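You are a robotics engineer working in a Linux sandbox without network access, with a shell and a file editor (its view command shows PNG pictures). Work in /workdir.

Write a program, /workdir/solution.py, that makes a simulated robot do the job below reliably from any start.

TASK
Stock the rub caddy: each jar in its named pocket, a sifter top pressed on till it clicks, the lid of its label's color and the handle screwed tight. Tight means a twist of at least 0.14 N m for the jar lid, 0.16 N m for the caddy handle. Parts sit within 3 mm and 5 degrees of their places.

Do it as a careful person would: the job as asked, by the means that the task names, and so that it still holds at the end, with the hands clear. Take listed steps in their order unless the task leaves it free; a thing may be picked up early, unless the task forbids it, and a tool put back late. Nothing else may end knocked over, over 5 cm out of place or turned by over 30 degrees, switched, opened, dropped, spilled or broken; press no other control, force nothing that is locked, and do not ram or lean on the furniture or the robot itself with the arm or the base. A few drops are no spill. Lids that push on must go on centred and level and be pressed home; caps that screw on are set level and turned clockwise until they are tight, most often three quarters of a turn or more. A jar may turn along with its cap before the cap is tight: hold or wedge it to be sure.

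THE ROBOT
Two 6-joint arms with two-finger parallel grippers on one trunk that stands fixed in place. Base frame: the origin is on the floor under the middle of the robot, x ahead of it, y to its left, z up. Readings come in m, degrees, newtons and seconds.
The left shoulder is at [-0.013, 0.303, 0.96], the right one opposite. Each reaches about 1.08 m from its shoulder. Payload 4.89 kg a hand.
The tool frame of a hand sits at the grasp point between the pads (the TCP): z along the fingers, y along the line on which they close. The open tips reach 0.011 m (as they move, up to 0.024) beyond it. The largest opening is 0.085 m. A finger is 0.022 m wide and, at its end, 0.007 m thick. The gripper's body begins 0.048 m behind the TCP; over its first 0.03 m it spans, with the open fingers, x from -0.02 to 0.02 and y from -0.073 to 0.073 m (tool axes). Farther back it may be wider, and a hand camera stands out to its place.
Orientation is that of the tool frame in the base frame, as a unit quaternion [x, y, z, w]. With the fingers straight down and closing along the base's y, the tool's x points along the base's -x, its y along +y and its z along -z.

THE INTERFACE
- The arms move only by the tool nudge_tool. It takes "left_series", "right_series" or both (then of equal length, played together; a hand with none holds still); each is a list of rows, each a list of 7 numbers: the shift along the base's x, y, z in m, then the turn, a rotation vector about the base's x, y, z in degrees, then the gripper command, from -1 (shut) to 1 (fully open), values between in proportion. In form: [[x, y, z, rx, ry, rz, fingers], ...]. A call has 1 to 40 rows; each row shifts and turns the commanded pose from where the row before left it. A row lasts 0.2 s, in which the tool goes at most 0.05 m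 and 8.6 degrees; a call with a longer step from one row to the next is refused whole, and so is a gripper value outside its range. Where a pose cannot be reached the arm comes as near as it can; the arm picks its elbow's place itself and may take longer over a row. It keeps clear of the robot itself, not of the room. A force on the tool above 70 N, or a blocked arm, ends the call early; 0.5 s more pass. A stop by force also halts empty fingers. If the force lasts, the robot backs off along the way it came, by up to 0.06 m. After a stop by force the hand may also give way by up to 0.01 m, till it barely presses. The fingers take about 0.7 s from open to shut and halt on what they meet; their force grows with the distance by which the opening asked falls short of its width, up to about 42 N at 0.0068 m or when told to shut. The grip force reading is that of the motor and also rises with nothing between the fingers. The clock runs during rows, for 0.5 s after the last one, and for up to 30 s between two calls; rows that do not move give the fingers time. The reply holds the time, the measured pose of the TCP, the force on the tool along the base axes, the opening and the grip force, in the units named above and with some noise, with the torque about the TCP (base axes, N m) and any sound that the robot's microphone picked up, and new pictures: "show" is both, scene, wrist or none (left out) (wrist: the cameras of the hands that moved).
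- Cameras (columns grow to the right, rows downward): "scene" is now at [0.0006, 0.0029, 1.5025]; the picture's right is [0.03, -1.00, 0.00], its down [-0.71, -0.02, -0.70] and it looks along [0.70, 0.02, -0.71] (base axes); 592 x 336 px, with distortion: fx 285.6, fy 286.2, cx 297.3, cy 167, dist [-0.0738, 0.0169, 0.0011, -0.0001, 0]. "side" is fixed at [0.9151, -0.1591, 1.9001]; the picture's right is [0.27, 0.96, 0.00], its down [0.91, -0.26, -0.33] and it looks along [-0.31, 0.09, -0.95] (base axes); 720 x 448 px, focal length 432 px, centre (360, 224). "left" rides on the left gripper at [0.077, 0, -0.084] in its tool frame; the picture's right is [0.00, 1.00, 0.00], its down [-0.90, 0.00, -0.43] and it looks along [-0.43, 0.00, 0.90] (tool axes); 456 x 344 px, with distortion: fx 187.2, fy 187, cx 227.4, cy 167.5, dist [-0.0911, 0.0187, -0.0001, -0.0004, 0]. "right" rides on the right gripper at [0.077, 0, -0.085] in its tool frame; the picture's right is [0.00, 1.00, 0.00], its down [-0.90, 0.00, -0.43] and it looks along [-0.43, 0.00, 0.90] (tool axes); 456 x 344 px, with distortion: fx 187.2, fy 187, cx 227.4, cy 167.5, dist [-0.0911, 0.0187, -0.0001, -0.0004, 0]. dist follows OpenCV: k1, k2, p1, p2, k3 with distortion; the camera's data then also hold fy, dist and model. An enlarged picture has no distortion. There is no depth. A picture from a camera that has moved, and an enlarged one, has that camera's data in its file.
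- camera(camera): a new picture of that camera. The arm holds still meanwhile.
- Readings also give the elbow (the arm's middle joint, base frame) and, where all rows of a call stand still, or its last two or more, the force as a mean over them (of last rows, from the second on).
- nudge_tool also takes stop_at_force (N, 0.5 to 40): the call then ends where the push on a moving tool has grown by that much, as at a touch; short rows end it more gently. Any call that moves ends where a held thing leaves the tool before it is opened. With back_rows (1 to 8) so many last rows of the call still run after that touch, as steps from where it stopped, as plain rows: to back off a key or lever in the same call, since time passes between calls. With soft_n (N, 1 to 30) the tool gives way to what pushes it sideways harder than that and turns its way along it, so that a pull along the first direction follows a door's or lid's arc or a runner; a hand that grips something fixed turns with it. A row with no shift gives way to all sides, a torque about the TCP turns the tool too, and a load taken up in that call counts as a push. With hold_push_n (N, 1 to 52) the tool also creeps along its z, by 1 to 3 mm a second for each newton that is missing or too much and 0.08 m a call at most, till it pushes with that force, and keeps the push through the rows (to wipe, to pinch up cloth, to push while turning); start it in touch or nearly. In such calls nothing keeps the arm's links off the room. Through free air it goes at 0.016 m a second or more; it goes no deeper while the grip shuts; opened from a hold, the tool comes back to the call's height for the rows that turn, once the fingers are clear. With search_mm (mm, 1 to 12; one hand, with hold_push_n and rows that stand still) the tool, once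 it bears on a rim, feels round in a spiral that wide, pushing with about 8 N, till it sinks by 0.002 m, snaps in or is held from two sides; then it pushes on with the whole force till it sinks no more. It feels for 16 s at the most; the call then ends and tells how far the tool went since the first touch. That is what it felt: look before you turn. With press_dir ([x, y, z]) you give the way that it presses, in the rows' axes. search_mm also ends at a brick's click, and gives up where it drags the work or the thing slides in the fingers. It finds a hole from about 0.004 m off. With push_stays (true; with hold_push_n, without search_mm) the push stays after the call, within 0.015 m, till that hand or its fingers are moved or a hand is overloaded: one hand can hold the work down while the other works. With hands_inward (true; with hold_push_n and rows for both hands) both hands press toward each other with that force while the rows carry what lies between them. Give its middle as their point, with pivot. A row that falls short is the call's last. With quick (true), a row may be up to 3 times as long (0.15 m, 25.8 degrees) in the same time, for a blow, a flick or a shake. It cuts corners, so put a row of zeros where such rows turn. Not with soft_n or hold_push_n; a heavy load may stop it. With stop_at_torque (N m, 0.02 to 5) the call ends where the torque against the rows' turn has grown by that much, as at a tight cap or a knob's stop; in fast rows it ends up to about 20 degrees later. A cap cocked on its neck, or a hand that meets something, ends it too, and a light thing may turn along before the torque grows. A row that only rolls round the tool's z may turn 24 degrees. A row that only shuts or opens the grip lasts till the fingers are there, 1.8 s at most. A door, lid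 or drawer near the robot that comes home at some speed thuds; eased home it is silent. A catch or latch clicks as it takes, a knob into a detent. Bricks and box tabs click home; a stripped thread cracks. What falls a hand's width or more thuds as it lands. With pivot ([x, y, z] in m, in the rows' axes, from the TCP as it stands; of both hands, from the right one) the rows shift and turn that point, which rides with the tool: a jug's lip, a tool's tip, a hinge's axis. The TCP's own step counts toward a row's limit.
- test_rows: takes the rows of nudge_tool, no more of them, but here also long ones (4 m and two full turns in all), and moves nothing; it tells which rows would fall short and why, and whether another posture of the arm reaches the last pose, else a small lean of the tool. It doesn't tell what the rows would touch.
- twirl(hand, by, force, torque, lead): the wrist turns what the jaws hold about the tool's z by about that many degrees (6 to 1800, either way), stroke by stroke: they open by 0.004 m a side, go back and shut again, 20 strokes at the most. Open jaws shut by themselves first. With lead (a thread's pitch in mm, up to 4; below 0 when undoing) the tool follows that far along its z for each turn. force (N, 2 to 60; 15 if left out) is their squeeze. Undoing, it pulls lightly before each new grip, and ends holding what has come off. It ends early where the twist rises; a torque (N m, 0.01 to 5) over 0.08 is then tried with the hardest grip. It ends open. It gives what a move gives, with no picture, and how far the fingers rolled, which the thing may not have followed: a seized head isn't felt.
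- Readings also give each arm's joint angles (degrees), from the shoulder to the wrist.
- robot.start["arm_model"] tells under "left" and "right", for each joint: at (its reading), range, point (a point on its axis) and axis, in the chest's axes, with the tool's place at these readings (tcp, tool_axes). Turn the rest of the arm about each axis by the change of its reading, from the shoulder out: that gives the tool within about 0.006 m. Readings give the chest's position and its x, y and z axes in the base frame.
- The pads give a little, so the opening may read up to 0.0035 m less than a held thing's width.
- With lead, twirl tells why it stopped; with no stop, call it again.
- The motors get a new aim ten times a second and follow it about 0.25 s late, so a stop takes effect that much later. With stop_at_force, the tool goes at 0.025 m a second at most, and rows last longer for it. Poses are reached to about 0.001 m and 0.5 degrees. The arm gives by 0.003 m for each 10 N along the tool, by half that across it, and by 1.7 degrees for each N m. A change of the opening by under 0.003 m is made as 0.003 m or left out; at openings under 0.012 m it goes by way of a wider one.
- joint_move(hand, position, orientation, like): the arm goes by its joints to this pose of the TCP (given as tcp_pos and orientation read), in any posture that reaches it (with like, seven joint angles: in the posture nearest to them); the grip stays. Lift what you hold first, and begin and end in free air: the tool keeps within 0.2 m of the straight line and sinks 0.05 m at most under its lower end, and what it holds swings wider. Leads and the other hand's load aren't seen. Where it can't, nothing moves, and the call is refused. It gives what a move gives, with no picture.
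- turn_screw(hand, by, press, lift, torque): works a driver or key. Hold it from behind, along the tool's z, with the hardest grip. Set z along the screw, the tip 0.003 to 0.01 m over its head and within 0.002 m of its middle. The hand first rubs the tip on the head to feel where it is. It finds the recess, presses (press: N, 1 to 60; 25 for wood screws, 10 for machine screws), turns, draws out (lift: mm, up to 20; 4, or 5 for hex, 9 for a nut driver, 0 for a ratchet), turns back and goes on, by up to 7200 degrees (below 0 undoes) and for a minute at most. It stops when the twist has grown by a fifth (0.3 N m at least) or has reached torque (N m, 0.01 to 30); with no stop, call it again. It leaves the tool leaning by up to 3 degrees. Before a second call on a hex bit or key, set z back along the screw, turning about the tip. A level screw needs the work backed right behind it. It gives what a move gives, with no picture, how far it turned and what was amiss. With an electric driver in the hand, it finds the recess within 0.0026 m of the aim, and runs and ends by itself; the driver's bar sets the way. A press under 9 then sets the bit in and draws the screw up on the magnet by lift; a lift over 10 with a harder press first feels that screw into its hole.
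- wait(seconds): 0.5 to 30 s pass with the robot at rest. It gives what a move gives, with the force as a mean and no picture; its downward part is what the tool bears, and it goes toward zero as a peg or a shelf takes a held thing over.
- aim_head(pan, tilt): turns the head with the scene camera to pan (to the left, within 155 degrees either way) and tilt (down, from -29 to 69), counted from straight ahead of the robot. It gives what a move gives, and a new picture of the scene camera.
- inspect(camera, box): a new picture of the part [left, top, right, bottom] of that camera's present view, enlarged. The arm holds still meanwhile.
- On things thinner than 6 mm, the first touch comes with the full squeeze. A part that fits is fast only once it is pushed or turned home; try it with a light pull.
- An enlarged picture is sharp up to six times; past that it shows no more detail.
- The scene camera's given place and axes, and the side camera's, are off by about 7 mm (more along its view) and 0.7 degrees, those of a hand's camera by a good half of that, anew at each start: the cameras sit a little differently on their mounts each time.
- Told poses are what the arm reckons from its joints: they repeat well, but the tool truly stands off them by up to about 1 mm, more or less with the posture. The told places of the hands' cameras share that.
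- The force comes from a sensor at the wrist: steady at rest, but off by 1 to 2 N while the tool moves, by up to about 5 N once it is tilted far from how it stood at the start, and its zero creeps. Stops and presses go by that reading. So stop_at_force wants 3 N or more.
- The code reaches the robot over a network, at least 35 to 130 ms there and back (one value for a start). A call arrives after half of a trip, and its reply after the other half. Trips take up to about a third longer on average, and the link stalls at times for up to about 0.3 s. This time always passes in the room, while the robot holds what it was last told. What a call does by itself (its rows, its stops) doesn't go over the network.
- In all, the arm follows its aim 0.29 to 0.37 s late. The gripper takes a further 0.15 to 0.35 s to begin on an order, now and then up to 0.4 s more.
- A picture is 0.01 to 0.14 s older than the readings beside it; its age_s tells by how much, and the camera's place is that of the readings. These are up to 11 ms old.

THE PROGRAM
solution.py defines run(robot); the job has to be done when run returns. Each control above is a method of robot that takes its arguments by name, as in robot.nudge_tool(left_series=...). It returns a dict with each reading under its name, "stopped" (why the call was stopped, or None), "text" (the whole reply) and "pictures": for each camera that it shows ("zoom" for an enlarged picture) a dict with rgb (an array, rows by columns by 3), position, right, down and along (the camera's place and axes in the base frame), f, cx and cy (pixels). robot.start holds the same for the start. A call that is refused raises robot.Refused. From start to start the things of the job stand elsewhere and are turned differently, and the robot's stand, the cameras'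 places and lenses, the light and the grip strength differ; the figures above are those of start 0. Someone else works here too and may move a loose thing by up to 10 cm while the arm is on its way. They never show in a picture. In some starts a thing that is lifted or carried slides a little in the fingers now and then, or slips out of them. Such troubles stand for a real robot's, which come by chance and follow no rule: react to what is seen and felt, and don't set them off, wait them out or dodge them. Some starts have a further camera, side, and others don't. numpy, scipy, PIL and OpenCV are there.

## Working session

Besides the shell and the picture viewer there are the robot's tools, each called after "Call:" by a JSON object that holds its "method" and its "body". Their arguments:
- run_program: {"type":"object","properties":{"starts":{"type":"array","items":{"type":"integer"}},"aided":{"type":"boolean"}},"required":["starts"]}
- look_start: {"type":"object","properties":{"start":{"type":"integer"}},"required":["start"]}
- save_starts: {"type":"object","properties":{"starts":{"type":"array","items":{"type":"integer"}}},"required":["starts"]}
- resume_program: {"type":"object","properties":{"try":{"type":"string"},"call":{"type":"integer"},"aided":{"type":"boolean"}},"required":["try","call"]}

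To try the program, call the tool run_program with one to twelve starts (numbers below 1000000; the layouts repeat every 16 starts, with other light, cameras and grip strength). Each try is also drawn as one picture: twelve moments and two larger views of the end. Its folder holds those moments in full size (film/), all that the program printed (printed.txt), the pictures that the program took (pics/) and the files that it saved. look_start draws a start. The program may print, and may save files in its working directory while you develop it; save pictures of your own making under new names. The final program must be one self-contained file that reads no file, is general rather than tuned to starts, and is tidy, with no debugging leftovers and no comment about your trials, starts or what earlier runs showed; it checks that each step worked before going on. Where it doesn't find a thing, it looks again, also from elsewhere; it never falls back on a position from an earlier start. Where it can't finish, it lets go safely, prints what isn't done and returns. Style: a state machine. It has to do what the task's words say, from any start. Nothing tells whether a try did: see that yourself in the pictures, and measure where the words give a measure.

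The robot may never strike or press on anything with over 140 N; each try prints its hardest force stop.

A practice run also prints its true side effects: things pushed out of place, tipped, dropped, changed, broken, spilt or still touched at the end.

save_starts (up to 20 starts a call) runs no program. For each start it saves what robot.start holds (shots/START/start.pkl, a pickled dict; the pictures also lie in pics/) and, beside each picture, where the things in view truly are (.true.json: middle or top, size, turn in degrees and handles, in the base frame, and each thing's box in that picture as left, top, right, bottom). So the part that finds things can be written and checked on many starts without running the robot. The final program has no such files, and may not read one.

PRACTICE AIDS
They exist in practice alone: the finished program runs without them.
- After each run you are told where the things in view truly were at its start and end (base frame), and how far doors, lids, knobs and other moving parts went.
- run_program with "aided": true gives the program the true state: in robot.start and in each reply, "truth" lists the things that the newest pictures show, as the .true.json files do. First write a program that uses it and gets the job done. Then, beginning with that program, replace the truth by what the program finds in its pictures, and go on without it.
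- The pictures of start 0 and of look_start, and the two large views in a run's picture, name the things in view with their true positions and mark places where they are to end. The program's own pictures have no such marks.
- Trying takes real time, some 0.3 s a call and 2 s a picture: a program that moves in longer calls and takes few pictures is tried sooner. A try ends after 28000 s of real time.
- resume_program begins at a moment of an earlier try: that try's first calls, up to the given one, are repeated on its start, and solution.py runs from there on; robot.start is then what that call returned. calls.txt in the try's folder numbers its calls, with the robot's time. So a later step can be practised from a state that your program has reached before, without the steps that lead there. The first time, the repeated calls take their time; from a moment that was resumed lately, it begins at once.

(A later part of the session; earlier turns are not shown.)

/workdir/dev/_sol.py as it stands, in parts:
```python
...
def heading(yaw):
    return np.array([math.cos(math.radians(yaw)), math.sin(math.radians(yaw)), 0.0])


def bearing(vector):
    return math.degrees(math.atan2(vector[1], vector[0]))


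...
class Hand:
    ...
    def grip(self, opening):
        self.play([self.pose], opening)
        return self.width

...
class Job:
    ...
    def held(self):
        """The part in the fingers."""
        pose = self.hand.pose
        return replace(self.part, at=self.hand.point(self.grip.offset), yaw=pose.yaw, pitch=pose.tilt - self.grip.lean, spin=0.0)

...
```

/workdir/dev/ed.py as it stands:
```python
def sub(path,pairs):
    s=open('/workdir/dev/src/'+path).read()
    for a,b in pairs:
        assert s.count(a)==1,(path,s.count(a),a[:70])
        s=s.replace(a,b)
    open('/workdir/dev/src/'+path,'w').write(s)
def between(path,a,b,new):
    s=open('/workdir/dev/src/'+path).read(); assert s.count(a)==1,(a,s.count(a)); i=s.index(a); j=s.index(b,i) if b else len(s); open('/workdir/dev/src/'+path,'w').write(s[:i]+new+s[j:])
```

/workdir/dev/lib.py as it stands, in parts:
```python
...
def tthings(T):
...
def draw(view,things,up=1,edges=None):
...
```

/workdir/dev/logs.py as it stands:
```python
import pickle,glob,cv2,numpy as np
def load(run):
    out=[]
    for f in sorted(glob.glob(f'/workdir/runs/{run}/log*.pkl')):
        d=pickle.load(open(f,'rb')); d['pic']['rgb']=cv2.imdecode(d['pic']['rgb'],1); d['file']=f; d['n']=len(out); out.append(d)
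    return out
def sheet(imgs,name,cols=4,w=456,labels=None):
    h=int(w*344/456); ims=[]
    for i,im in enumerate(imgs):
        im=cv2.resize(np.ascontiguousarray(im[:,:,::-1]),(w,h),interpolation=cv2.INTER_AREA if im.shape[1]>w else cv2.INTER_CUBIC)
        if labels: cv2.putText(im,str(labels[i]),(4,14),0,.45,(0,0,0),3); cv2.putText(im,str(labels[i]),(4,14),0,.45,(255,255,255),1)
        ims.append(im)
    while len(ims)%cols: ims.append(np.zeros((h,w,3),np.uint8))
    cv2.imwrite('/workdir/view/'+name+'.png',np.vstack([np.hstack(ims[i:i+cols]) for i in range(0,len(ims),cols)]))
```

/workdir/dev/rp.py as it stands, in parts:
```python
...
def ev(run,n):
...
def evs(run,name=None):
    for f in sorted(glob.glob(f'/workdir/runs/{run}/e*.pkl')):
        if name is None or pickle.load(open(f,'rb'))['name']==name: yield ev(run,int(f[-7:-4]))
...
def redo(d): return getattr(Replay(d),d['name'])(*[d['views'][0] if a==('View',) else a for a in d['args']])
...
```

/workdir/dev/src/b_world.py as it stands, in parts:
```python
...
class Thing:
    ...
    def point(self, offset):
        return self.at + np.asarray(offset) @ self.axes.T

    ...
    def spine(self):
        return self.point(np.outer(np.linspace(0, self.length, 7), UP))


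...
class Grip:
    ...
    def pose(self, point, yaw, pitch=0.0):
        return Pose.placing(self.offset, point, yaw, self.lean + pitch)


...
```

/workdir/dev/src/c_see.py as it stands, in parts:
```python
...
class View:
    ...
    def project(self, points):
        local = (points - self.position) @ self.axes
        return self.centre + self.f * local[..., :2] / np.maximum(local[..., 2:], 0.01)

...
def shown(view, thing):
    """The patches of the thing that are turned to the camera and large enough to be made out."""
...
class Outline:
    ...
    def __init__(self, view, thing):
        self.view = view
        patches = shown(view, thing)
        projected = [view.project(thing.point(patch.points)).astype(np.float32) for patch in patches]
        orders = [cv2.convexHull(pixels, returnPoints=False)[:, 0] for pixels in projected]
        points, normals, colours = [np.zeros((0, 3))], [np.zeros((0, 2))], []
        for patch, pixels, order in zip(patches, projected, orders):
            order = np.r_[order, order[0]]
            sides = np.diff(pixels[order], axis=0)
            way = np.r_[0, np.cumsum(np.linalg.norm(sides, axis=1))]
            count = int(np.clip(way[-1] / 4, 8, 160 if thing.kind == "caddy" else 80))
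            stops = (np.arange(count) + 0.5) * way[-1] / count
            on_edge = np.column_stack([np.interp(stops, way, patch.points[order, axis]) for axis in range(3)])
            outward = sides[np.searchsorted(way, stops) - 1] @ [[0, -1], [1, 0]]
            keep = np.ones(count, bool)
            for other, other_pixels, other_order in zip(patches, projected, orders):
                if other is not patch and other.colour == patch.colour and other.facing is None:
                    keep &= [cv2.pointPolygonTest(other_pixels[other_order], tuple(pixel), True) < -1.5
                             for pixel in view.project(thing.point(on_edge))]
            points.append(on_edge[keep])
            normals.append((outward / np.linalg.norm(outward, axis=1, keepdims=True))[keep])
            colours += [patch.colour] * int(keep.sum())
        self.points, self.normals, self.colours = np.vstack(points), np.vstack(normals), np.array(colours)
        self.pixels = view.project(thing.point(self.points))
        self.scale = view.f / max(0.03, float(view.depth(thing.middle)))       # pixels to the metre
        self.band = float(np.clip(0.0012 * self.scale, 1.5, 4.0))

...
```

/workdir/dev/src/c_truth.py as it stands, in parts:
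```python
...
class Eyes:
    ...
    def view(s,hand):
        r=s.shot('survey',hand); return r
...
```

```bash
cd /workdir; grep -h "measure_grip" runs/02[24]_start*/out.txt | awk '{print}' | grep -E "sifter|lid" | cut -c1-170 | head -90
```

```text
  e029 c152 measure_grip 0.3s: sifter  [ 895.   33. 1066.] y0 p1.2 s1.00 err [ 0.2 -0.   0.5] dy 0.0 tilt 2 d [ 1.2 -0.5 -2.5]
  e034 c175 measure_grip 0.3s: sifter  [ 898.  -44. 1064.] y0 p-0.4 s0.97 err [0.7 0.3 0.4] dy 0.0 tilt 0 d [ 0.3 -0.6  0.1]
  e039 c196 measure_grip 0.3s: sifter  [ 897. -159. 1064.] y0 p0.0 s0.99 err [ 0.2  0.1 -0.2] dy 0.0 tilt 0 d [ 0.1 -0.8 -0.4]
  e060 c261 measure_grip 0.1s: lid yellow [ 897. -159. 1066.] y0 p-1.0 s1.00 err [ 0.3  0.2 -0.1] dy 0.0 tilt 0 d [ 0.1 -0.7  0.2]
  e065 c308 measure_grip 0.1s: lid blue [ 899.  -44. 1066.] y0 p-0.4 s1.00 err [0.8 0.  0.5] dy 0.0 tilt 0 d [-0.3 -0.8  0.6]
  e070 c362 measure_grip 0.1s: lid red [ 897.   32. 1066.] y0 p-0.5 s1.00 err [-0.  -0.5 -0.1] dy 0.0 tilt 0 d [ 0.1 -0.8 -0.3]
  e028 c139 measure_grip 0.2s: sifter  [ 493.  686. 1065.] y45 p-0.4 s1.00 err [-0.  -0.8  0.7] dy 0.0 tilt 0 d [ 0.5 -0.2 -0.8]
  e033 c160 measure_grip 0.3s: sifter  [ 547.  633. 1064.] y45 p-0.3 s0.96 err [-0.5 -0.4  0.8] dy 0.0 tilt 0 d [ 0.4 -0.1 -0.8]
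  e038 c181 measure_grip 0.2s: sifter  [ 629.  551. 1064.] y45 p-0.6 s0.89 err [-1.  -0.2  0.8] dy 0.0 tilt 0 d [ 0.8 -0.1 -0.7]
  e043 c202 measure_grip 0.3s: sifter  [ 684.  497. 1065.] y45 p19.9 s0.98 err [-0.7 -0.2  0.8] dy 0.0 tilt 20 d [ 0.3 -0.1 -0.4]
  e045 c209 measure_grip 0.3s: sifter  [ 684.  497. 1065.] y45 p18.2 s0.98 err [-0.4 -0.2  0.3] dy 0.0 tilt 18 d [ 0.  -0.2 -0.9]
  e050 c230 measure_grip 0.1s: lid blue [ 547.  632. 1066.] y45 p-0.5 s0.94 err [-0.7  0.1 -0.1] dy 0.0 tilt 0 d [ 0.4 -0.  -0.5]
  e055 c273 measure_grip 0.1s: lid yellow [ 629.  552. 1066.] y45 p-0.8 s1.00 err [-0.2 -0.3 -0.1] dy 0.0 tilt 0 d [0.6 0.1 0. ]
  e060 c314 measure_grip 0.1s: lid red [ 493.  686. 1066.] y45 p-0.8 s0.99 err [0.3 0.3 0.4] dy 0.0 tilt 0 d [ 0.6  0.1 -0.6]
  e065 c354 measure_grip 0.1s: lid green [ 685.  498. 1067.] y45 p20.7 s0.99 err [ 0.4 -0.4 -0.1] dy 0.0 tilt 20 d [-0.6 -0.2  0.2]
  e029 c160 measure_grip 0.2s: sifter  [ 901.   80. 1065.] y14 p0.5 s1.00 err [ 0.3 -0.5  0.2] dy 0.0 tilt 2 d [ 3.  -0.9 -2.9]
  e034 c182 measure_grip 0.3s: sifter  [ 922.    6. 1066.] y14 p1.5 s0.93 err [ 0.2 -0.9  0.3] dy 0.0 tilt 2 d [ 1.5 -0.7 -2.5]
  e039 c204 measure_grip 0.2s: sifter  [ 953. -105. 1066.] y14 p-0.6 s0.97 err [-0.4 -0.8  1.1] dy 0.0 tilt 0 d [-1.  -0.9 -1.3]
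  e044 c226 measure_grip 0.2s: sifter  [ 970. -180. 1064.] y14 p0.2 s0.91 err [-0.2 -1.3  0.9] dy 0.0 tilt 1 d [ 0.6 -0.9 -0.8]
  e049 c248 measure_grip 0.1s: lid green [ 971. -179. 1066.] y14 p-0.4 s1.00 err [ 0.1 -1.4  0.6] dy 0.0 tilt 0 d [-0.1 -1.   0. ]
  e054 c293 measure_grip 0.1s: lid yellow [ 952. -105. 1065.] y14 p-0.1 s1.00 err [-0.2 -0.9  0.4] dy 0.0 tilt 0 d [ 0.4 -1.   0.1]
  e059 c339 measure_grip 0.1s: lid blue [ 925.    6. 1066.] y14 p0.4 s1.00 err [ 0.7 -0.7  0.5] dy 0.0 tilt 1 d [-0.6 -0.8  0.1]
  e064 c399 measure_grip 0.1s: lid red [ 905.   82. 1067.] y2 p-1.0 s1.00 err [-0.9 -0.5  0.6] dy 0.0 tilt 0 d [ 0.6 -0.4 -0.7]
  e037 c219 measure_grip 0.3s: sifter  [ 847.   83. 1065.] y0 p-0.2 s0.99 err [-1.3 -0.5  0.1] dy 0.0 tilt 0 d [-0.4 -0.6  0. ]
  e042 c242 measure_grip 0.3s: sifter  [ 846.    6. 1064.] y0 p-0.7 s0.85 err [ 0.1 -0.9  0.9] dy 0.0 tilt 0 d [ 0.8 -0.5 -0.9]
  e047 c263 measure_grip 0.3s: sifter  [ 847. -109. 1065.] y0 p0.3 s0.94 err [-1.2 -0.7  0.3] dy 0.0 tilt 0 d [ 0.2 -0.6 -0. ]
  e052 c285 measure_grip 0.3s: sifter  [ 846. -186. 1064.] y0 p-0.6 s0.94 err [-1.7 -0.7 -0.2] dy 0.0 tilt 0 d [ 0.1 -0.2 -0.3]
  e057 c307 measure_grip 0.1s: lid green [ 847. -186. 1066.] y0 p-0.3 s1.00 err [-0.2  0.1 -0.5] dy 0.0 tilt 0 d [-0.1 -0.6  0.4]
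  e062 c352 measure_grip 0.1s: lid yellow [ 847. -108. 1065.] y0 p-0.9 s0.97 err [-0.8 -1.1 -0.2] dy 0.0 tilt 0 d [ 0.  -0.9  0.7]
  e067 c397 measure_grip 0.1s: lid red [ 846.   84. 1066.] y0 p-0.4 s1.00 err [ 0.7 -0.4  0.1] dy 0.0 tilt 0 d [ 0.7 -0.5 -0.4]
  e072 c448 measure_grip 0.1s: lid blue [ 847.    7. 1066.] y0 p-0.5 s0.99 err [-0.1 -1.3  0.7] dy 0.0 tilt 1 d [ 0.  -0.8 -0.2]
  e010 c76 measure_grip 0.2s: sifter  [782. -92. 936.] y30 p-0.5 s1.00 err [-0.8 -0.4  0.2] dy 0.0 tilt 0 d [ 0.4 -0.4 -0.9]
  e033 c169 measure_grip 0.3s: sifter  [ 896.   35. 1064.] y0 p0.1 s1.00 err [-2.2  0.5  0.5] dy 0.0 tilt 0 d [ 0.8  0.1 -0.6]
  e038 c192 measure_grip 0.3s: sifter  [ 897.  -44. 1064.] y0 p-0.8 s0.96 err [-0.9  0.2  0.4] dy 0.0 tilt 0 d [-0.2 -0.6 -0.2]
  e043 c214 measure_grip 0.2s: sifter  [ 897. -158. 1064.] y0 p-0.8 s1.00 err [-1.  -0.   0.3] dy 0.0 tilt 0 d [-0.1 -0.4 -0.2]
  e048 c236 measure_grip 0.3s: sifter  [ 898. -235. 1064.] y0 p-0.3 s0.99 err [-1.3 -0.4  0.7] dy 0.0 tilt 0 d [-0.1 -0.9 -0.7]
  e053 c258 measure_grip 0.1s: lid green [ 898. -235. 1066.] y0 p-0.7 s0.95 err [-0.3  0.3 -0.1] dy 0.0 tilt 0 d [-0.1 -0.7  0.3]
  e058 c301 measure_grip 0.1s: lid yellow [ 897. -158. 1066.] y0 p-1.6 s1.00 err [-0.6 -0.1  0.8] dy 0.0 tilt 1 d [-0.4 -0.4 -0. ]
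  e063 c348 measure_grip 0.1s: lid blue [ 898.  -43. 1066.] y0 p-0.5 s1.00 err [0.3 0.  0.1] dy 0.0 tilt 1 d [-1.  -0.5  0.4]
  e068 c398 measure_grip 0.1s: lid red [ 896.   34. 1066.] y0 p2.6 s1.00 err [-1.5  0.5  0.2] dy 0.0 tilt 3 d [ 0.5 -0.  -1.1]
  e030 c161 measure_grip 0.3s: sifter  [ 935. -195. 1063.] y4 p-0.0 s0.87 err [-0.8 -1.9 -0.6] dy 0.0 tilt 0 d [-0.7 -1.4  0.8]
  e035 c183 measure_grip 0.3s: sifter  [ 930. -119. 1064.] y4 p-0.3 s0.96 err [-0.3 -2.7 -1. ] dy 0.0 tilt 0 d [-0.1 -1.4  0.4]
  e040 c205 measure_grip 0.3s: sifter  [ 923.   -4. 1063.] y4 p-0.6 s0.97 err [-0.6 -1.9 -1.4] dy 0.0 tilt 0 d [-0.5 -1.2  0.8]
  e045 c228 measure_grip 0.3s: sifter  [ 918.   73. 1063.] y4 p-0.3 s0.99 err [-0.3 -2.  -0.6] dy 0.0 tilt 0 d [-0.1 -1.1  1.2]
  e050 c249 measure_grip 0.1s: lid red [ 935. -195. 1065.] y4 p-0.8 s1.00 err [ 0.5 -2.1 -1.3] dy 0.0 tilt 0 d [-0.7 -1.2  1.3]
  e055 c298 measure_grip 0.0s: lid blue [ 930. -118. 1065.] y4 p-0.4 s0.97 err [ 0.  -2.  -1.2] dy 0.0 tilt 0 d [-0.2 -1.2  1.1]
  e060 c357 measure_grip 0.1s: lid yellow [ 923.   -3. 1064.] y4 p-0.9 s1.00 err [ 0.3 -2.3 -0.8] dy 0.0 tilt 1 d [-0.9 -1.1  1.7]
  e065 c414 measure_grip 0.1s: lid green [ 918.   74. 1064.] y4 p-0.0 s1.00 err [-0.1  0.2 -0.7] dy 0.0 tilt 0 d [-0.2 -0.   2. ]
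  e037 c186 measure_grip 0.3s: sifter  [ 909. -223. 1064.] y0 p-0.4 s0.95 err [-0.1 -1.1 -0.8] dy 0.0 tilt 0 d [-0.2 -0.4  0.5]
  e042 c208 measure_grip 0.3s: sifter  [ 908. -145. 1063.] y0 p0.1 s0.98 err [ 0.3 -1.2 -0.2] dy 0.0 tilt 0 d [ 0.2 -0.3  0.6]
  e047 c231 measure_grip 0.3s: sifter  [ 908.  -30. 1064.] y0 p-0.2 s0.97 err [-1.8 -1.2 -0.8] dy 0.0 tilt 0 d [-0.3 -0.2  0.6]
  e052 c254 measure_grip 0.3s: sifter  [ 908.   46. 1063.] y-12 p0.0 s0.88 err [-1.9 -0.3 -0.3] dy 0.0 tilt 0 d [-0.2 -0.1  0.5]
  e057 c276 measure_grip 0.1s: lid green [ 908.   46. 1064.] y0 p0.4 s1.00 err [-1.  -0.5 -0.9] dy 0.0 tilt 1 d [ 0.2 -0.   1.9]
  e062 c335 measure_grip 0.1s: lid red [ 909. -222. 1065.] y0 p-0.6 s1.00 err [-0.1 -0.3 -1.2] dy 0.0 tilt 0 d [-0.3 -0.3  1.1]
  e067 c379 measure_grip 0.1s: lid blue [ 909. -146. 1065.] y0 p-0.4 s1.00 err [ 0.1 -0.6 -1.3] dy 0.0 tilt 1 d [-0.3 -0.2  1.3]
  e072 c427 measure_grip 0.1s: lid yellow [ 910.  -31. 1064.] y0 p0.1 s1.00 err [ 0.7 -0.4 -0.5] dy 0.0 tilt 0 d [-0.6 -0.7  1.5]
  e030 c154 measure_grip 0.2s: sifter  [ 848.   85. 1063.] y0 p-0.5 s1.00 err [-0.5  1.  -0.2] dy 0.0 tilt 0 d [-0.   0.3  0.1]
  e035 c177 measure_grip 0.3s: sifter  [ 847.    8. 1064.] y0 p-0.1 s1.00 err [-0.6 -1.   0.5] dy 0.0 tilt 0 d [ 0.6 -0.4 -0.5]
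  e040 c200 measure_grip 0.3s: sifter  [ 848. -107. 1064.] y0 p0.2 s0.99 err [-0.7  0.2 -0.3] dy 0.0 tilt 0 d [ 0.6  0.5 -0. ]
  e045 c222 measure_grip 0.3s: sifter  [ 849. -184. 1064.] y0 p-0.2 s0.80 err [-1.   0.1 -0.7] dy 0.0 tilt 0 d [0.2 0.2 0.2]
  e050 c244 measure_grip 0.1s: lid green [ 849. -184. 1065.] y0 p-0.0 s0.99 err [ 0.1 -0.  -1.2] dy 0.0 tilt 0 d [0.4 0.  0.9]
  e055 c291 measure_grip 0.1s: lid yellow [ 849. -106. 1066.] y0 p-1.0 s1.00 err [-0.1  0.5 -0.4] dy 0.0 tilt 1 d [-0.3  0.2  0.8]
  e060 c343 measure_grip 0.1s: lid red [ 848.   84. 1065.] y0 p-0.6 s1.00 err [-0.1 -0.8  0.5] dy 0.0 tilt 0 d [ 0.2 -0.4  0.1]
  e065 c388 measure_grip 0.1s: lid blue [ 848.    8. 1066.] y0 p-0.5 s1.00 err [-0.8 -1.5  0.1] dy 0.0 tilt 0 d [ 0.4 -0.3 -0.2]
  e039 c190 measure_grip 0.2s: sifter  [1005.   76. 1064.] y-11 p-0.4 s0.93 err [-0.8  0.6  1. ] dy 0.0 tilt 0 d [ 0.5 -0.3 -1.4]
  e044 c213 measure_grip 0.2s: sifter  [ 993.    0. 1061.] y-11 p-6.5 s0.90 err [ 2.3  0.1 -2.1] dy 0.0 tilt 0 d [0.  0.1 2.4]
  e049 c241 measure_grip 0.3s: sifter  [ 967. -112. 1065.] y-11 p-0.4 s0.90 err [-1.6  0.6  0.6] dy 0.0 tilt 0 d [-0.3 -0.3 -1.2]
  e054 c264 measure_grip 0.3s: sifter  [ 953. -189. 1065.] y1 p-0.0 s0.81 err [-1.4 -0.1  0.8] dy 0.0 tilt 0 d [ 0.2 -0.3 -1. ]
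  e059 c286 measure_grip 0.1s: lid green [ 953. -188. 1066.] y-11 p0.0 s0.90 err [ 0.1 -0.   0.3] dy 0.0 tilt 0 d [ 0.2 -0.2 -0.1]
  e064 c339 measure_grip 0.1s: lid yellow [ 968. -113. 1066.] y1 p-0.3 s1.00 err [-0.7  0.2  0.6] dy 0.0 tilt 0 d [-0.4 -0.4 -0.1]
  e069 c396 measure_grip 0.1s: lid red [1008.   74. 1063.] y-11 p-8.0 s1.00 err [ 4.  -0.8 -3.1] dy 0.0 tilt 0 d [ 1.6 -0.7  3. ]
  e071 c403 measure_grip 0.1s: lid red [1008.   75. 1069.] y-11 p8.4 s1.00 err [ 4.1 -0.3 -0.3] dy 0.0 tilt 11 d [-2.5  0.3  0.4]
  e073 c410 measure_grip 0.1s: lid red [1005.   76. 1067.] y-11 p4.9 s1.00 err [1.1 0.2 0.4] dy 0.0 tilt 5 d [-0.5  0.3 -1.9]
  e078 c481 measure_grip 0.1s: lid blue [ 990.    0. 1066.] y-11 p-0.4 s0.99 err [0.5 0.1 0.2] dy 0.0 tilt 0 d [ 0.1 -0.2 -0.3]
  e029 c146 measure_grip 0.2s: sifter  [ 756.  514. 1064.] y42 p0.2 s1.00 err [-0.7 -0.2 -0.5] dy 0.0 tilt 1 d [0.3 0.6 0.4]
  e034 c167 measure_grip 0.2s: sifter  [ 705.  571. 1063.] y42 p-0.1 s0.92 err [-0.8 -0.1 -0.7] dy 0.0 tilt 0 d [0.  0.5 0.8]
  e039 c188 measure_grip 0.3s: sifter  [ 628.  656. 1064.] y42 p-0.1 s0.98 err [-1.5  0.2 -0.7] dy 0.0 tilt 0 d [0.2 0.3 0.7]
  e044 c209 measure_grip 0.3s: sifter  [ 576.  713. 1064.] y42 p-0.1 s0.91 err [-1.1  0.1 -0.1] dy 0.0 tilt 0 d [0.  0.5 0.3]
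  e049 c230 measure_grip 0.1s: lid green [ 576.  713. 1064.] y42 p-0.4 s0.93 err [-0.9 -0.3 -0.5] dy 0.0 tilt 0 d [-0.   0.5  1.3]
  e054 c269 measure_grip 0.1s: lid yellow [ 628.  656. 1064.] y42 p-0.5 s1.00 err [-1.  -0.  -0.5] dy 0.0 tilt 0 d [-0.   0.5  1.1]
  e059 c310 measure_grip 0.1s: lid red [ 757.  514. 1065.] y42 p-0.2 s0.98 err [-0.9  0.  -1. ] dy 0.0 tilt 0 d [0.1 0.7 0.9]
  e064 c356 measure_grip 0.1s: lid blue [ 705.  571. 1065.] y42 p-0.2 s1.00 err [-0.4  0.4 -0.2] dy 0.0 tilt 0 d [0.2 0.6 1. ]
```

```bash
cd /workdir; grep -E "^\[|measure_grip" runs/024_start326/out.txt | cut -c1-170; cat dev/lib.py
```

```text
  e010 c77 measure_grip 0.1s: jar green [ 954. -188.  961.] y-11 p0.3 s0.93 err [-0.4  0.6  0.5] dy -0.4 tilt 0 d [-0.4 -0.7 -0.9]
[   91 s] the jar of pocket LAMB: done
  e015 c95 measure_grip 0.1s: jar yellow [ 970. -113.  961.] y-11 p2.0 s0.95 err [-0.6 -0.   0.9] dy 0.7 tilt 0 d [-1.4 -0.5 -0.2]
[  113 s] the jar of pocket CHICKEN: stopped 18.8 mm above its seat
  e017 c104 measure_grip 0.0s: jar yellow [ 967. -113.  959.] y-11 p-0.2 s0.95 err [-0.7  0.5  0.9] dy 0.7 tilt 2 d [-0.  -0.   0.2]
[  120 s] the jar of pocket CHICKEN: stopped 19.5 mm above its seat
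  e019 c111 measure_grip 0.1s: jar yellow [ 967. -113.  959.] y-11 p0.2 s0.95 err [-1.1  0.1  0.8] dy 0.7 tilt 2 d [-0.1  0.2 -0.1]
[  132 s] the jar of pocket CHICKEN: done
  e024 c132 measure_grip 0.1s: jar blue [990.  -0. 962.] y-11 p1.1 s1.00 err [-0.1  0.9  1.3] dy 0.5 tilt 0 d [-1.1 -0.  -1.3]
[  163 s] the jar of pocket PORK: done
  e029 c150 measure_grip 0.1s: jar red [1007.   76.  961.] y-12 p1.2 s0.97 err [ 0.7 -0.1  1.1] dy 0.5 tilt 0 d [-0.4 -0.4 -0.8]
[  188 s] the jar of pocket BEEF: done
[  200 s] the sifter of pocket BEEF: the fingers closed to 0 mm
  e039 c190 measure_grip 0.2s: sifter  [1005.   76. 1064.] y-11 p-0.4 s0.93 err [-0.8  0.6  1. ] dy 0.0 tilt 0 d [ 0.5 -0.3 -1.4]
[  263 s] the sifter of pocket BEEF: done
  e044 c213 measure_grip 0.2s: sifter  [ 993.    0. 1061.] y-11 p-6.5 s0.90 err [ 2.3  0.1 -2.1] dy 0.0 tilt 0 d [0.  0.1 2.4]
[  302 s] the sifter of pocket PORK: pressed hard, but no click was heard
[  304 s] the sifter of pocket PORK: done
  e049 c241 measure_grip 0.3s: sifter  [ 967. -112. 1065.] y-11 p-0.4 s0.90 err [-1.6  0.6  0.6] dy 0.0 tilt 0 d [-0.3 -0.3 -1.2]
[  343 s] the sifter of pocket CHICKEN: done
  e054 c264 measure_grip 0.3s: sifter  [ 953. -189. 1065.] y1 p-0.0 s0.81 err [-1.4 -0.1  0.8] dy 0.0 tilt 0 d [ 0.2 -0.3 -1. ]
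[  375 s] the sifter of pocket LAMB: done
  e059 c286 measure_grip 0.1s: lid green [ 953. -188. 1066.] y-11 p0.0 s0.90 err [ 0.1 -0.   0.3] dy 0.0 tilt 0 d [ 0.2 -0.2 -0.1]
[  477 s]    twist 0.31 / 0.24
[  477 s] the lid of pocket LAMB: tight after 451 degrees
[  478 s] the lid of pocket LAMB: done
  e064 c339 measure_grip 0.1s: lid yellow [ 968. -113. 1066.] y1 p-0.3 s1.00 err [-0.7  0.2  0.6] dy 0.0 tilt 0 d [-0.4 -0.4 -0.1]
[  583 s]    twist 0.30 / 0.28
[  583 s] the lid of pocket CHICKEN: tight after 449 degrees
[  584 s] the lid of pocket CHICKEN: done
  e069 c396 measure_grip 0.1s: lid red [1008.   74. 1063.] y-11 p-8.0 s1.00 err [ 4.  -0.8 -3.1] dy 0.0 tilt 0 d [ 1.6 -0.7  3. ]
[  614 s] the lid of pocket BEEF: stopped 9.6 mm above its seat
  e071 c403 measure_grip 0.1s: lid red [1008.   75. 1069.] y-11 p8.4 s1.00 err [ 4.1 -0.3 -0.3] dy 0.0 tilt 11 d [-2.5  0.3  0.4]
[  622 s] the lid of pocket BEEF: stopped 12.4 mm above its seat
  e073 c410 measure_grip 0.1s: lid red [1005.   76. 1067.] y-11 p4.9 s1.00 err [1.1 0.2 0.4] dy 0.0 tilt 5 d [-0.5  0.3 -1.9]
[  727 s]    twist 0.32 / 0.35
[  727 s] the lid of pocket BEEF: tight after 440 degrees
[  728 s] the lid of pocket BEEF: done
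  e078 c481 measure_grip 0.1s: lid blue [ 990.    0. 1066.] y-11 p-0.4 s0.99 err [0.5 0.1 0.2] dy 0.0 tilt 0 d [ 0.1 -0.2 -0.3]
[  862 s]    twist 0.54 / 0.45
[  862 s] the lid of pocket PORK: tight after 469 degrees
[  864 s] the lid of pocket PORK: done
  e083 c569 measure_grip 0.2s: handle  [ 862. -150.  950.] y113 p-89.5 s1.00 err [-0.3 -0.5  0.3] dy 0.0 tilt 89 d [0.4 0.4 1.4]
  e086 c584 measure_grip 0.3s: handle  [980. -56. 974.] y-11 p-1.1 s1.00 err [-0.   0.5  0.9] dy 0.0 tilt 1 d [-0.3 -0.4 -0.2]
[ 1194 s]    twist 0.32 / 0.14
[ 1199 s]    twist 0.51 / 0.29
[ 1199 s] the handle: tight after 1431 degrees
[ 1200 s] the handle: done
[ 1206 s] the caddy is stocked
import sys,os,time; sys.path.insert(0,'/workdir/dev')
from logs import *
src=''.join(open('/workdir/dev/src/'+f).read() for f in ('a_head.py','b_world.py','c_see.py','c_eyes.py','d_job.py') if os.path.exists('/workdir/dev/src/'+f))
open('/workdir/dev/_sol.py','w').write(src)
from _sol import *
import _sol as S
np.set_printoptions(suppress=True,linewidth=200,precision=2)
RUNS=['017_start0','017_start6','017_start8','020_start1','020_start2','020_start7','020_start9','020_start12','020_start15']
JC={'beef':'red','pork':'blue','chicken':'yellow','lamb':'green'}
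def tthings(T):
    out=[]
    for t in T:
        n=t['name']
        if 'centre' not in t: continue
        c=np.array(t['centre'],float); b=np.array([c[0],c[1],t.get('foot_top_z',[0])[0]]); x=None
        if n=='rub caddy': x=Thing('caddy',b,t['yaw'])
        elif 'rub jar' in n: x=Thing('jar',c-.0485*UP,t['yaw'],colour=JC[n.split()[0]])
        elif n=='jar lid': x=Thing('lid',c-.01*UP)
        elif n=='sifter top': x=Thing('sifter',c-.0045*UP)
        elif n=='caddy handle': x=Thing('handle',c+.0665*heading(t['yaw']),t['yaw'],90.) if t['tilt']>45 else Thing('handle',c-.0665*UP)
        if x: x.tilt=t.get('tilt'); x.centre=c; out.append(x)
    return out
def draw(view,things,up=1,edges=None):
    im=cv2.resize((view.rgb*255).astype(np.uint8),None,fx=up,fy=up,interpolation=cv2.INTER_CUBIC)
    b=cv2.resize(view.blind,None,fx=up,fy=up,interpolation=cv2.INTER_NEAREST)>0; im[b]=(im[b]*.6+np.array([60,0,60])).astype(np.uint8)
    for t in things:
        o=Outline(view,t)
        if len(o.points)==0: continue
        o.find_edges(.001); ok=(abs(o.misses(t))<max(1,.0006*o.scale))&(o.weights>.3)
        for p,k in zip(o.pixels,ok): cv2.circle(im,tuple(np.round(((p+.5)*up-.5)*16).astype(int).clip(-1e6,1e6).astype(int).tolist()),14,(0,255,255) if k else (255,0,255),-1,cv2.LINE_AA,4)
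    return im
_st={}
def start_of(run):
    n=int(run.split('start')[1])
    if n not in _st: _st[n]=pickle.load(open(f'/workdir/shots/{n}/start.pkl','rb'))
    return _st[n]
def tool_of(run,side,pic):
    s=start_of(run); p=s['pictures'][side]; A=Rotation.from_quat(s[side+'_orientation']).as_matrix(); C=np.column_stack([p[k] for k in('right','down','along')])
    Rm=A.T@C; tm=A.T@(np.array(p['position'])-np.array(s[side+'_tcp_pos']))
    C=np.column_stack([pic[k] for k in('right','down','along')]); A=C@Rm.T
    return pic['position']-A@tm,A
def mkview(run,d,mount,opening,hide=()):
    v=View(d['pic'],mount); at,A=tool_of(run,d['side'],d['pic']); v.tool=at,A
    v.paint([at+h@A.T for h in hand_hulls(opening)],v.blind,.001)
    for t in hide: v.paint(hulls_of(t),v.blind,.002)
    return v
def one(run,n):
    d=pickle.load(open(f'/workdir/runs/{run}/log{n:03d}.pkl','rb')); d['pic']['rgb']=cv2.imdecode(d['pic']['rgb'],1); d['n']=n; return d
```

```bash
cd /workdir/dev; cat > t14.py <<'E'
from rp import *
ims=[]
for run,n in (('024_start326',44),('024_start326',69),('024_start326',71),('024_start326',39),('024_start326',78),('024_start326',73)):
    d=ev(run,n); h,held,grip=d['args']; g=d['result']; v=d['views'][0]
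    t=replace(held,at=h.point(g.offset),pitch=h.pose.tilt-g.lean)
    ims.append(draw(v,[t],1.4) if 0 else draw(v,[t],1))
    print(n,h.pose.tilt,grip.lean,g.lean,held.pitch)
sheet(ims,3)
E
python t14.py; grep -n "def sheet" -A10 logs.py; sed -n 205,232p /workdir/runs/024_start326/trace.txt | head -0; awk '$1>=209 && $1<=230' /workdir/runs/024_start326/trace.txt
```

```text
44 45.0 45.0 51.51713516012215 0.0
69 45.0 45.0 53.018194354422775 0.0
71 53.018194354422775 53.018194354422775 44.57147558923175 0.0
39 37.0 37.0 37.43095053866323 0.0
78 45.0 45.0 45.38049035493468 0.0
73 44.57147558923175 44.57147558923175 39.66922714286875 0.0
7:def sheet(imgs,name,cols=4,w=456,labels=None):
8-    h=int(w*344/456); ims=[]
9-    for i,im in enumerate(imgs):
10-        im=cv2.resize(np.ascontiguousarray(im[:,:,::-1]),(w,h),interpolation=cv2.INTER_AREA if im.shape[1]>w else cv2.INTER_CUBIC)
11-        if labels: cv2.putText(im,str(labels[i]),(4,14),0,.45,(0,0,0),3); cv2.putText(im,str(labels[i]),(4,14),0,.45,(255,255,255),1)
12-        ims.append(im)
13-    while len(ims)%cols: ims.append(np.zeros((h,w,3),np.uint8))
14-    cv2.imwrite('/workdir/view/'+name+'.png',np.vstack([np.hstack(ims[i:i+cols]) for i in range(0,len(ims),cols)]))
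 209  275.5 l fetch                  p [681.7 -72.  936.5] yaw  -43.9 tilt  44.9 F [-1.  -1.1 -0.4] T [ 0.05 -0.14  0.18] w 36.4 g 25  
 210  279.0 l carry<bring            p [ 981.     1.4 1090.4] yaw  -11.2 tilt  45.1 F [ 0.3 -1.9 -0.4] T [0.15 0.02 0.21] w 36.4 g 25  
 212  280.5 l aim                    p [ 981.2    2.4 1089.6] yaw  -11.2 tilt  45.1 F [ 0.1 -2.3 -0.6] T [ 0.18 -0.02  0.24] w 36.4 g 25  
 215  282.5 l insert                 p [ 967.5    5.2 1052.2] yaw  -11.7 tilt  63.5 F [ 0.  -1.9 -0.1] T [0.08 0.03 0.26] w 36.4 g 26  
 216  285.5 l insert                 p [ 977.     3.1 1043.1] yaw  -11.7 tilt  51.7 F [ 0.3 -1.  -0.8] T [ 0.03 -0.02  0.13] w 36.4 g 26  
 217  286.8 l insert                 p [ 976.6    3.1 1042.9] yaw  -11.6 tilt  51.6 F [-0.5 -1.6 -0.4] T [ 0.09 -0.04  0.21] w 36.4 g 26 stopped in row 2 (left hand): the force on the too 
 218  288.6 l press                  p [ 976.5    3.3 1041.4] yaw  -11.5 tilt  52.4 F [ 1.4 -2.3  8.6] T [ 0.14 -0.2   0.18] w 36.4 g 25  
 219  289.7 l press                  p [ 976.3    3.4 1041.2] yaw  -11.6 tilt  52.5 F [ 2.5 -2.4 11.2] T [ 0.17 -0.23  0.2 ] w 36.4 g 26  
 220  290.9 l press                  p [ 976.2    3.3 1040.3] yaw  -11.5 tilt  52.6 F [-0.6 -1.8 12.8] T [ 0.18 -0.15  0.22] w 36.4 g 25  
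 221  292.0 l press                  p [ 976.1    3.4 1039.4] yaw  -11.5 tilt  52.5 F [ 0.1 -2.  14.2] T [ 0.21 -0.17  0.26] w 36.4 g 26  
 222  293.4 l press                  p [ 976.4    3.4 1040.1] yaw  -11.6 tilt  51.8 F [ 0.3 -1.7  2.1] T [ 0.07 -0.06  0.19] w 36.4 g 26  
 223  294.9 l let_go<press           p [ 976.4    3.1 1039.1] yaw  -11.6 tilt  51.8 F [ 0.1 -2.3 -0.5] T [0.15 0.   0.27] w 43.6 g 0  
 224  296.2 l rise<press_on_top      p [ 976.6    3.3 1068.8] yaw  -11.6 tilt  51.8 F [ 0.5 -1.3 -0.2] T [0.05 0.04 0.14] w 43.6 g 0  
 225  297.7 l press_on_top           p [ 976.5    2.9 1069.2] yaw  -11.6 tilt  51.3 F [ 0.1 -1.3 -0.4] T [0.07 0.   0.15] w 0.0 g 20  
 226  298.6 l press_on_top           p [ 979.     2.7 1051.3] yaw  -11.6 tilt  51.5 F [ 0.2 -1.2  0.5] T [0.07 0.11 0.16] w 0.0 g 20  
 227  302.2 l press_on_top           p [ 978.6    2.5 1046.4] yaw  -11.5 tilt  54.0 F [ 0.9 -1.5 -0.2] T [0.08 0.08 0.17] w 0.0 g 20 stopped in row 15 (left hand): the force on the to 
 228  303.5 l rise<check             p [ 978.3    2.8 1102.8] yaw  -11.5 tilt  53.9 F [ 0.4 -2.2 -1.3] T [ 0.13 -0.06  0.25] w 0.0 g 20  
 230  310.8 l park<use<fetch         p [ 359.2  420.4 1269.7] yaw    0.2 tilt   0.2 F [-0.4 -0.1 -0.7] T [-0.01 -0.07 -0.02] w 0.0 g 20  Traceback (most recent call last):
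  File "/workdir/dev/t14.py", line 8, in <module>
    sheet(ims,3)
    ~~~~~^^^^^^^
  File "/workdir/dev/logs.py", line 14, in sheet
    cv2.imwrite('/workdir/view/'+name+'.png',np.vstack([np.hstack(ims[i:i+cols]) for i in range(0,len(ims),cols)]))
                ~~~~~~~~~~~~~~~~^~~~~
TypeError: can only concatenate str (not "int") to str
```

```bash
cd /workdir/dev; sed -i "s/sheet(ims,3)/sheet(ims,'a',3)/" t14.py; python t14.py >/dev/null; grep -E "measure_seated" /workdir/runs/024_start326/out.txt | cut -c1-150
```

```text
  e012 c84 measure_seated 0.1s: jar green [ 953. -188.  922.] y259 p0.0 s1.00 err [-0.6  0.6  0.8] dy -0.3 tilt 0
  e021 c120 measure_seated 0.0s: jar yellow [ 967. -112.  922.] y258 p0.0 s1.00 err [ 0.  -0.1  1. ] dy 0.4 tilt 0
  e026 c139 measure_seated 0.1s: jar blue [991.   1. 923.] y258 p0.0 s0.99 err [0.9 0.7 1.1] dy 0.5 tilt 0
  e031 c157 measure_seated 0.1s: jar red [1006.   76.  923.] y259 p0.0 s0.99 err [ 0.4 -0.1  1.2] dy 0.5 tilt 0
  e040 c191 measure_seated 0.1s: jar red [1007.   76.  922.] y258 p0.0 s1.00 err [ 0.5 -0.   0.9] dy 0.5 tilt 0
  e041 c202 measure_seated 0.2s: sifter  [1007.   76. 1013.] y259 p0.0 s1.00 err [ 0.8 -0.2  0.2] dy 0.0 tilt 0
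  e045 c214 measure_seated 0.1s: jar blue [991.   1. 923.] y259 p0.0 s1.00 err [ 1.  -0.4  1. ] dy 0.5 tilt 0
  e046 c229 measure_seated 0.2s: sifter  [ 991.    1. 1014.] y259 p0.0 s1.00 err [0.9 0.5 0.3] dy 0.0 tilt 0
  e050 c242 measure_seated 0.1s: jar yellow [ 967. -112.  923.] y259 p0.0 s1.00 err [-0.4 -0.2  1.3] dy 0.5 tilt 0
  e051 c253 measure_seated 0.2s: sifter  [ 967. -112. 1013.] y259 p0.0 s1.00 err [-0.4 -0.1  0.3] dy 0.0 tilt 0
  e055 c265 measure_seated 0.1s: jar green [ 952. -188.  922.] y259 p0.0 s1.00 err [-0.1  0.2  0.2] dy -0.2 tilt 0
  e056 c275 measure_seated 0.2s: sifter  [ 951. -188. 1013.] y259 p0.0 s0.99 err [-0.5  0.   0.3] dy 0.0 tilt 0
  e060 c287 measure_seated 0.1s: sifter  [ 952. -188. 1012.] y259 p0.0 s1.00 err [-0.2  0.2 -0.1] dy 0.0 tilt 0
  e061 c328 measure_seated 0.1s: lid green [ 952. -189. 1005.] y259 p0.0 s1.00 err [-0.1  0.5  0.3] dy 0.0 tilt 0
  e065 c340 measure_seated 0.3s: sifter  [ 966. -112. 1013.] y259 p0.0 s1.00 err [-0.6  0.   0. ] dy 0.0 tilt 0
  e066 c384 measure_seated 0.1s: lid yellow [ 966. -113. 1005.] y259 p0.0 s1.00 err [-0.6  0.2  0.5] dy 0.0 tilt 0
  e070 c397 measure_seated 0.2s: sifter  [1006.   76. 1013.] y259 p0.0 s1.00 err [0.2 0.2 0.2] dy 0.0 tilt 0
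  e072 c404 measure_seated 0.2s: sifter  [1006.   76. 1013.] y259 p0.0 s1.00 err [0.5 0.1 0.3] dy 0.0 tilt 0
  e074 c411 measure_seated 0.2s: sifter  [1006.   76. 1012.] y259 p0.0 s1.00 err [ 0.4  0.2 -0. ] dy 0.0 tilt 0
  e075 c470 measure_seated 0.1s: lid red [1007.   76. 1005.] y259 p0.0 s0.99 err [0.7 0.2 0.3] dy 0.0 tilt 0
  e079 c482 measure_seated 0.2s: sifter  [ 990.    2. 1014.] y259 p0.0 s1.00 err [ 0.4 -0.1  0.4] dy 0.0 tilt 0
  e080 c558 measure_seated 0.1s: lid blue [ 991.    1. 1005.] y259 p0.0 s1.00 err [0.8 0.4 0.3] dy 0.0 tilt 0
  e088 c735 measure_seated 0.1s: handle  [978. -55. 947.] y258 p0.0 s0.97 err [-0.1 -0.3  0.4] dy 0.0 tilt 0
```

View /workdir/view/a.png

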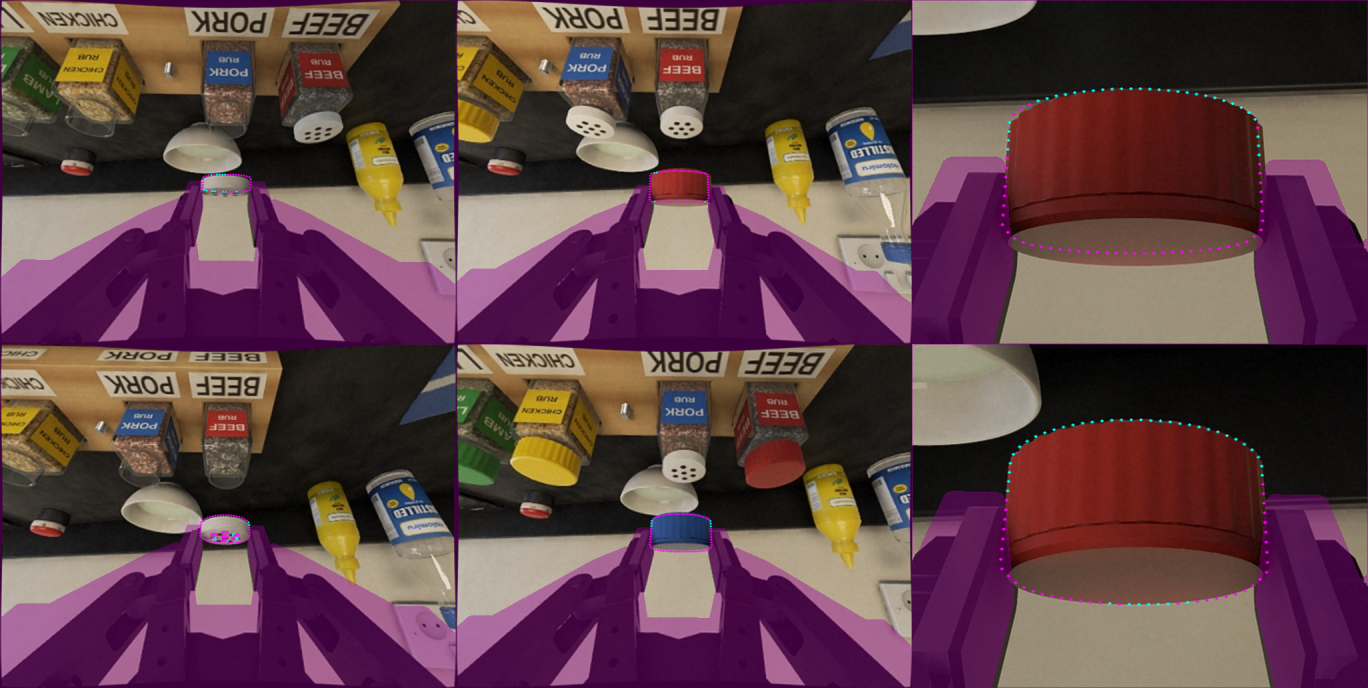

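```bash
cd /workdir/dev; cat > t14.py <<'E'
from rp import *
import sys
ims=[];lab=[]
for run in sorted(os.path.basename(p) for p in glob.glob('/workdir/runs/02[2-9]_*')):
  for d in evs(run,'measure_grip'):
    h,held,grip=d['args']
    if held.kind not in('lid','sifter') or grip.lean<float(sys.argv[1]): continue
    d['views']=d['views'][-1:]
    g=redo(d); v=d['views'][-1]
    if g is None: print(run,d['n'],'None'); g=grip
    t=replace(held,at=h.point(g.offset),pitch=h.pose.tilt-g.lean)
    T=[x for x in tthings(d['truth']) if x.kind==held.kind]; x=min(T,key=lambda x:np.linalg.norm(x.centre-t.middle))
    print(run,d['n'],held.kind,'lean %.0f'%grip.lean,'pitch %.1f'%t.pitch,'true',x.tilt,'err',((t.middle-x.centre)*1e3).round(1),'prior err',((held.middle-x.centre)*1e3).round(1))
    ims.append(draw(v,[t],1)); lab.append(run[4:]+' %d'%d['n'])
sheet(ims[:20],'a',5,300,lab)
E
python t14.py 35
```

```text
022_start15 29 sifter lean 37 pitch 0.5 true 2 err [ 0.3 -0.5  0.2] prior err [ 4.2  1.4 -0.3]
024_start323 45 sifter lean 37 pitch -0.3 true 0 err [-0.3 -2.  -0.6] prior err [-1.2 -1.   0.3]
024_start326 39 sifter lean 37 pitch -0.4 true 0 err [-0.8  0.6  1. ] prior err [0.4 0.6 0.1]
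024_start326 44 sifter lean 45 pitch -6.5 true 0 err [ 2.3  0.1 -2.1] prior err [ 0.1  0.4 -0.4]
024_start326 69 lid lean 45 pitch -8.0 true 0 err [ 4.  -0.8 -3.1] prior err [1.8 0.3 0.2]
024_start326 71 lid lean 53 pitch 8.4 true 11 err [ 4.1 -0.3 -0.3] prior err [ 3.7 -0.5 -2. ]
024_start326 73 lid lean 45 pitch 4.9 true 5 err [1.1 0.2 0.4] prior err [ 2.9 -0.5 -1.3]
024_start326 78 lid lean 45 pitch -0.4 true 0 err [0.5 0.1 0.2] prior err [0.8 0.3 0.1]
```

View /workdir/view/a.png

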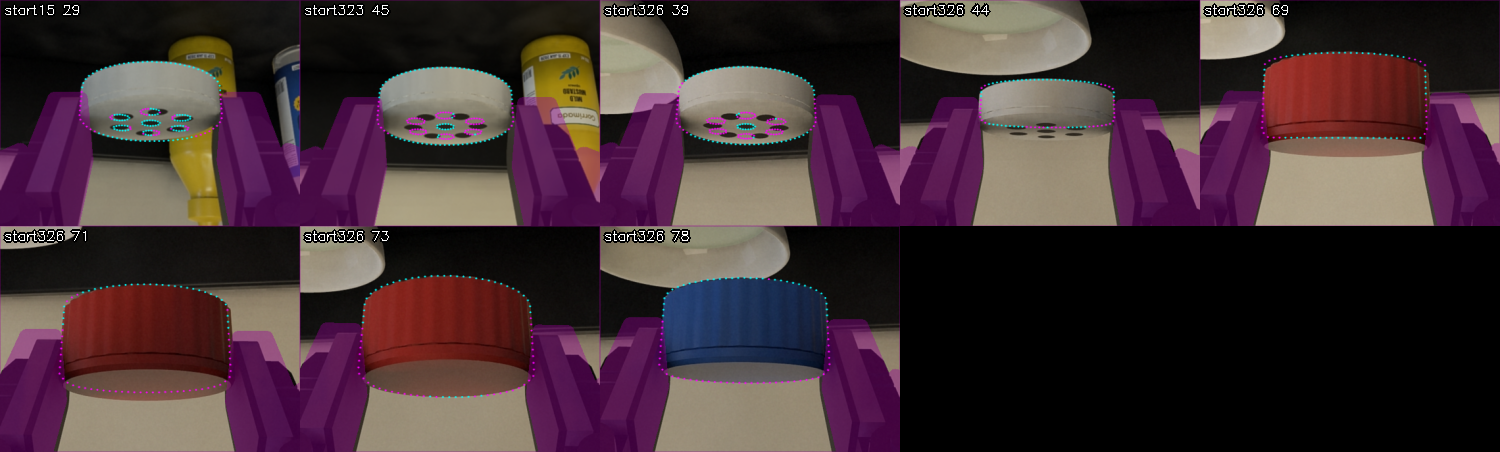

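```bash
cd /workdir/dev; python - <<'E'
from ed import *
sub('c_see.py',[("""            keep = np.ones(count, bool)
""","""            # A cap's top mirrors the room when it is seen at a grazing angle, which hides its far rim.
            keep = ~(grazing & (on_edge[:, 2] > 0.85 * thing.length) & (on_edge[:, :2] @ sight[:2] < 0))
"""),
("""        patches = shown(view, thing)
        projected""","""        patches = shown(view, thing)
        sight = (view.position - thing.middle) @ thing.axes
        grazing = thing.kind in ("sifter", "lid") and thing.upright and sight[2] < 0.4 * np.linalg.norm(sight)
        projected""")])
E
python t14.py 35
```

```text
022_start15 29 sifter lean 37 pitch 1.1 true 2 err [ 0.2 -0.3  0.3] prior err [ 4.2  1.4 -0.3]
024_start323 45 sifter lean 37 pitch 0.7 true 0 err [-0.  -2.  -0.6] prior err [-1.2 -1.   0.3]
024_start326 39 sifter lean 37 pitch 0.5 true 0 err [-0.4  0.5  0.9] prior err [0.4 0.6 0.1]
024_start326 44 sifter lean 45 pitch 0.6 true 0 err [0.4 0.2 0.4] prior err [ 0.1  0.4 -0.4]
024_start326 69 lid lean 45 pitch 0.4 true 0 err [ 3.2 -0.6 -0.2] prior err [1.8 0.3 0.2]
024_start326 71 lid lean 53 pitch 9.4 true 11 err [ 4.3 -0.3 -0.1] prior err [ 3.7 -0.5 -2. ]
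024_start326 73 lid lean 45 pitch 5.0 true 5 err [1.4 0.2 0.3] prior err [ 2.9 -0.5 -1.3]
024_start326 78 lid lean 45 pitch 1.3 true 0 err [-0.1  0.2  0.8] prior err [0.8 0.3 0.1]
```

```bash
cd /workdir/dev; python - <<'E'
from ed import *
sub('c_see.py',[("""            # A cap's top mirrors the room when it is seen at a grazing angle, which hides its far rim.
            keep = ~(grazing & (on_edge[:, 2] > 0.85 * thing.length) & (on_edge[:, :2] @ sight[:2] < 0))
""","""            keep = np.ones(count, bool)
            if grazing and patch.facing is None:
                # Seen at a grazing angle, a cap's top mirrors the room: its near rim is surer than its far one.
                nearness = on_edge @ heading(bearing(sight))
                far = (on_edge[:, 2] > 0.85 * thing.length) & (nearness < 0)
                keep = ~far | (nearness < -0.6 * thing.radius)
                on_edge[far] -= 2 * np.outer(nearness[far], heading(bearing(sight)))
                outward[far] = np.diff(view.project(thing.spine()[[0, -1]]), axis=0)
""")])
E
python t14.py 35
```

```text
022_start15 29 sifter lean 37 pitch 1.0 true 2 err [ 0.5 -0.4  0.2] prior err [ 4.2  1.4 -0.3]
024_start323 45 sifter lean 37 pitch 0.4 true 0 err [-0.  -2.  -0.6] prior err [-1.2 -1.   0.3]
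024_start326 39 sifter lean 37 pitch 0.4 true 0 err [-0.4  0.5  0.9] prior err [0.4 0.6 0.1]
024_start326 44 sifter lean 45 pitch 1.0 true 0 err [-0.3  0.4  0.8] prior err [ 0.1  0.4 -0.4]
024_start326 69 lid lean 45 pitch 0.3 true 0 err [ 2.8 -0.5 -0. ] prior err [1.8 0.3 0.2]
024_start326 71 lid lean 53 pitch 9.3 true 11 err [ 4.  -0.2 -0.1] prior err [ 3.7 -0.5 -2. ]
024_start326 73 lid lean 45 pitch 4.6 true 5 err [ 2.8 -0.1 -0.4] prior err [ 2.9 -0.5 -1.3]
024_start326 78 lid lean 45 pitch 0.9 true 0 err [ 1.1 -0.   0.2] prior err [0.8 0.3 0.1]
```

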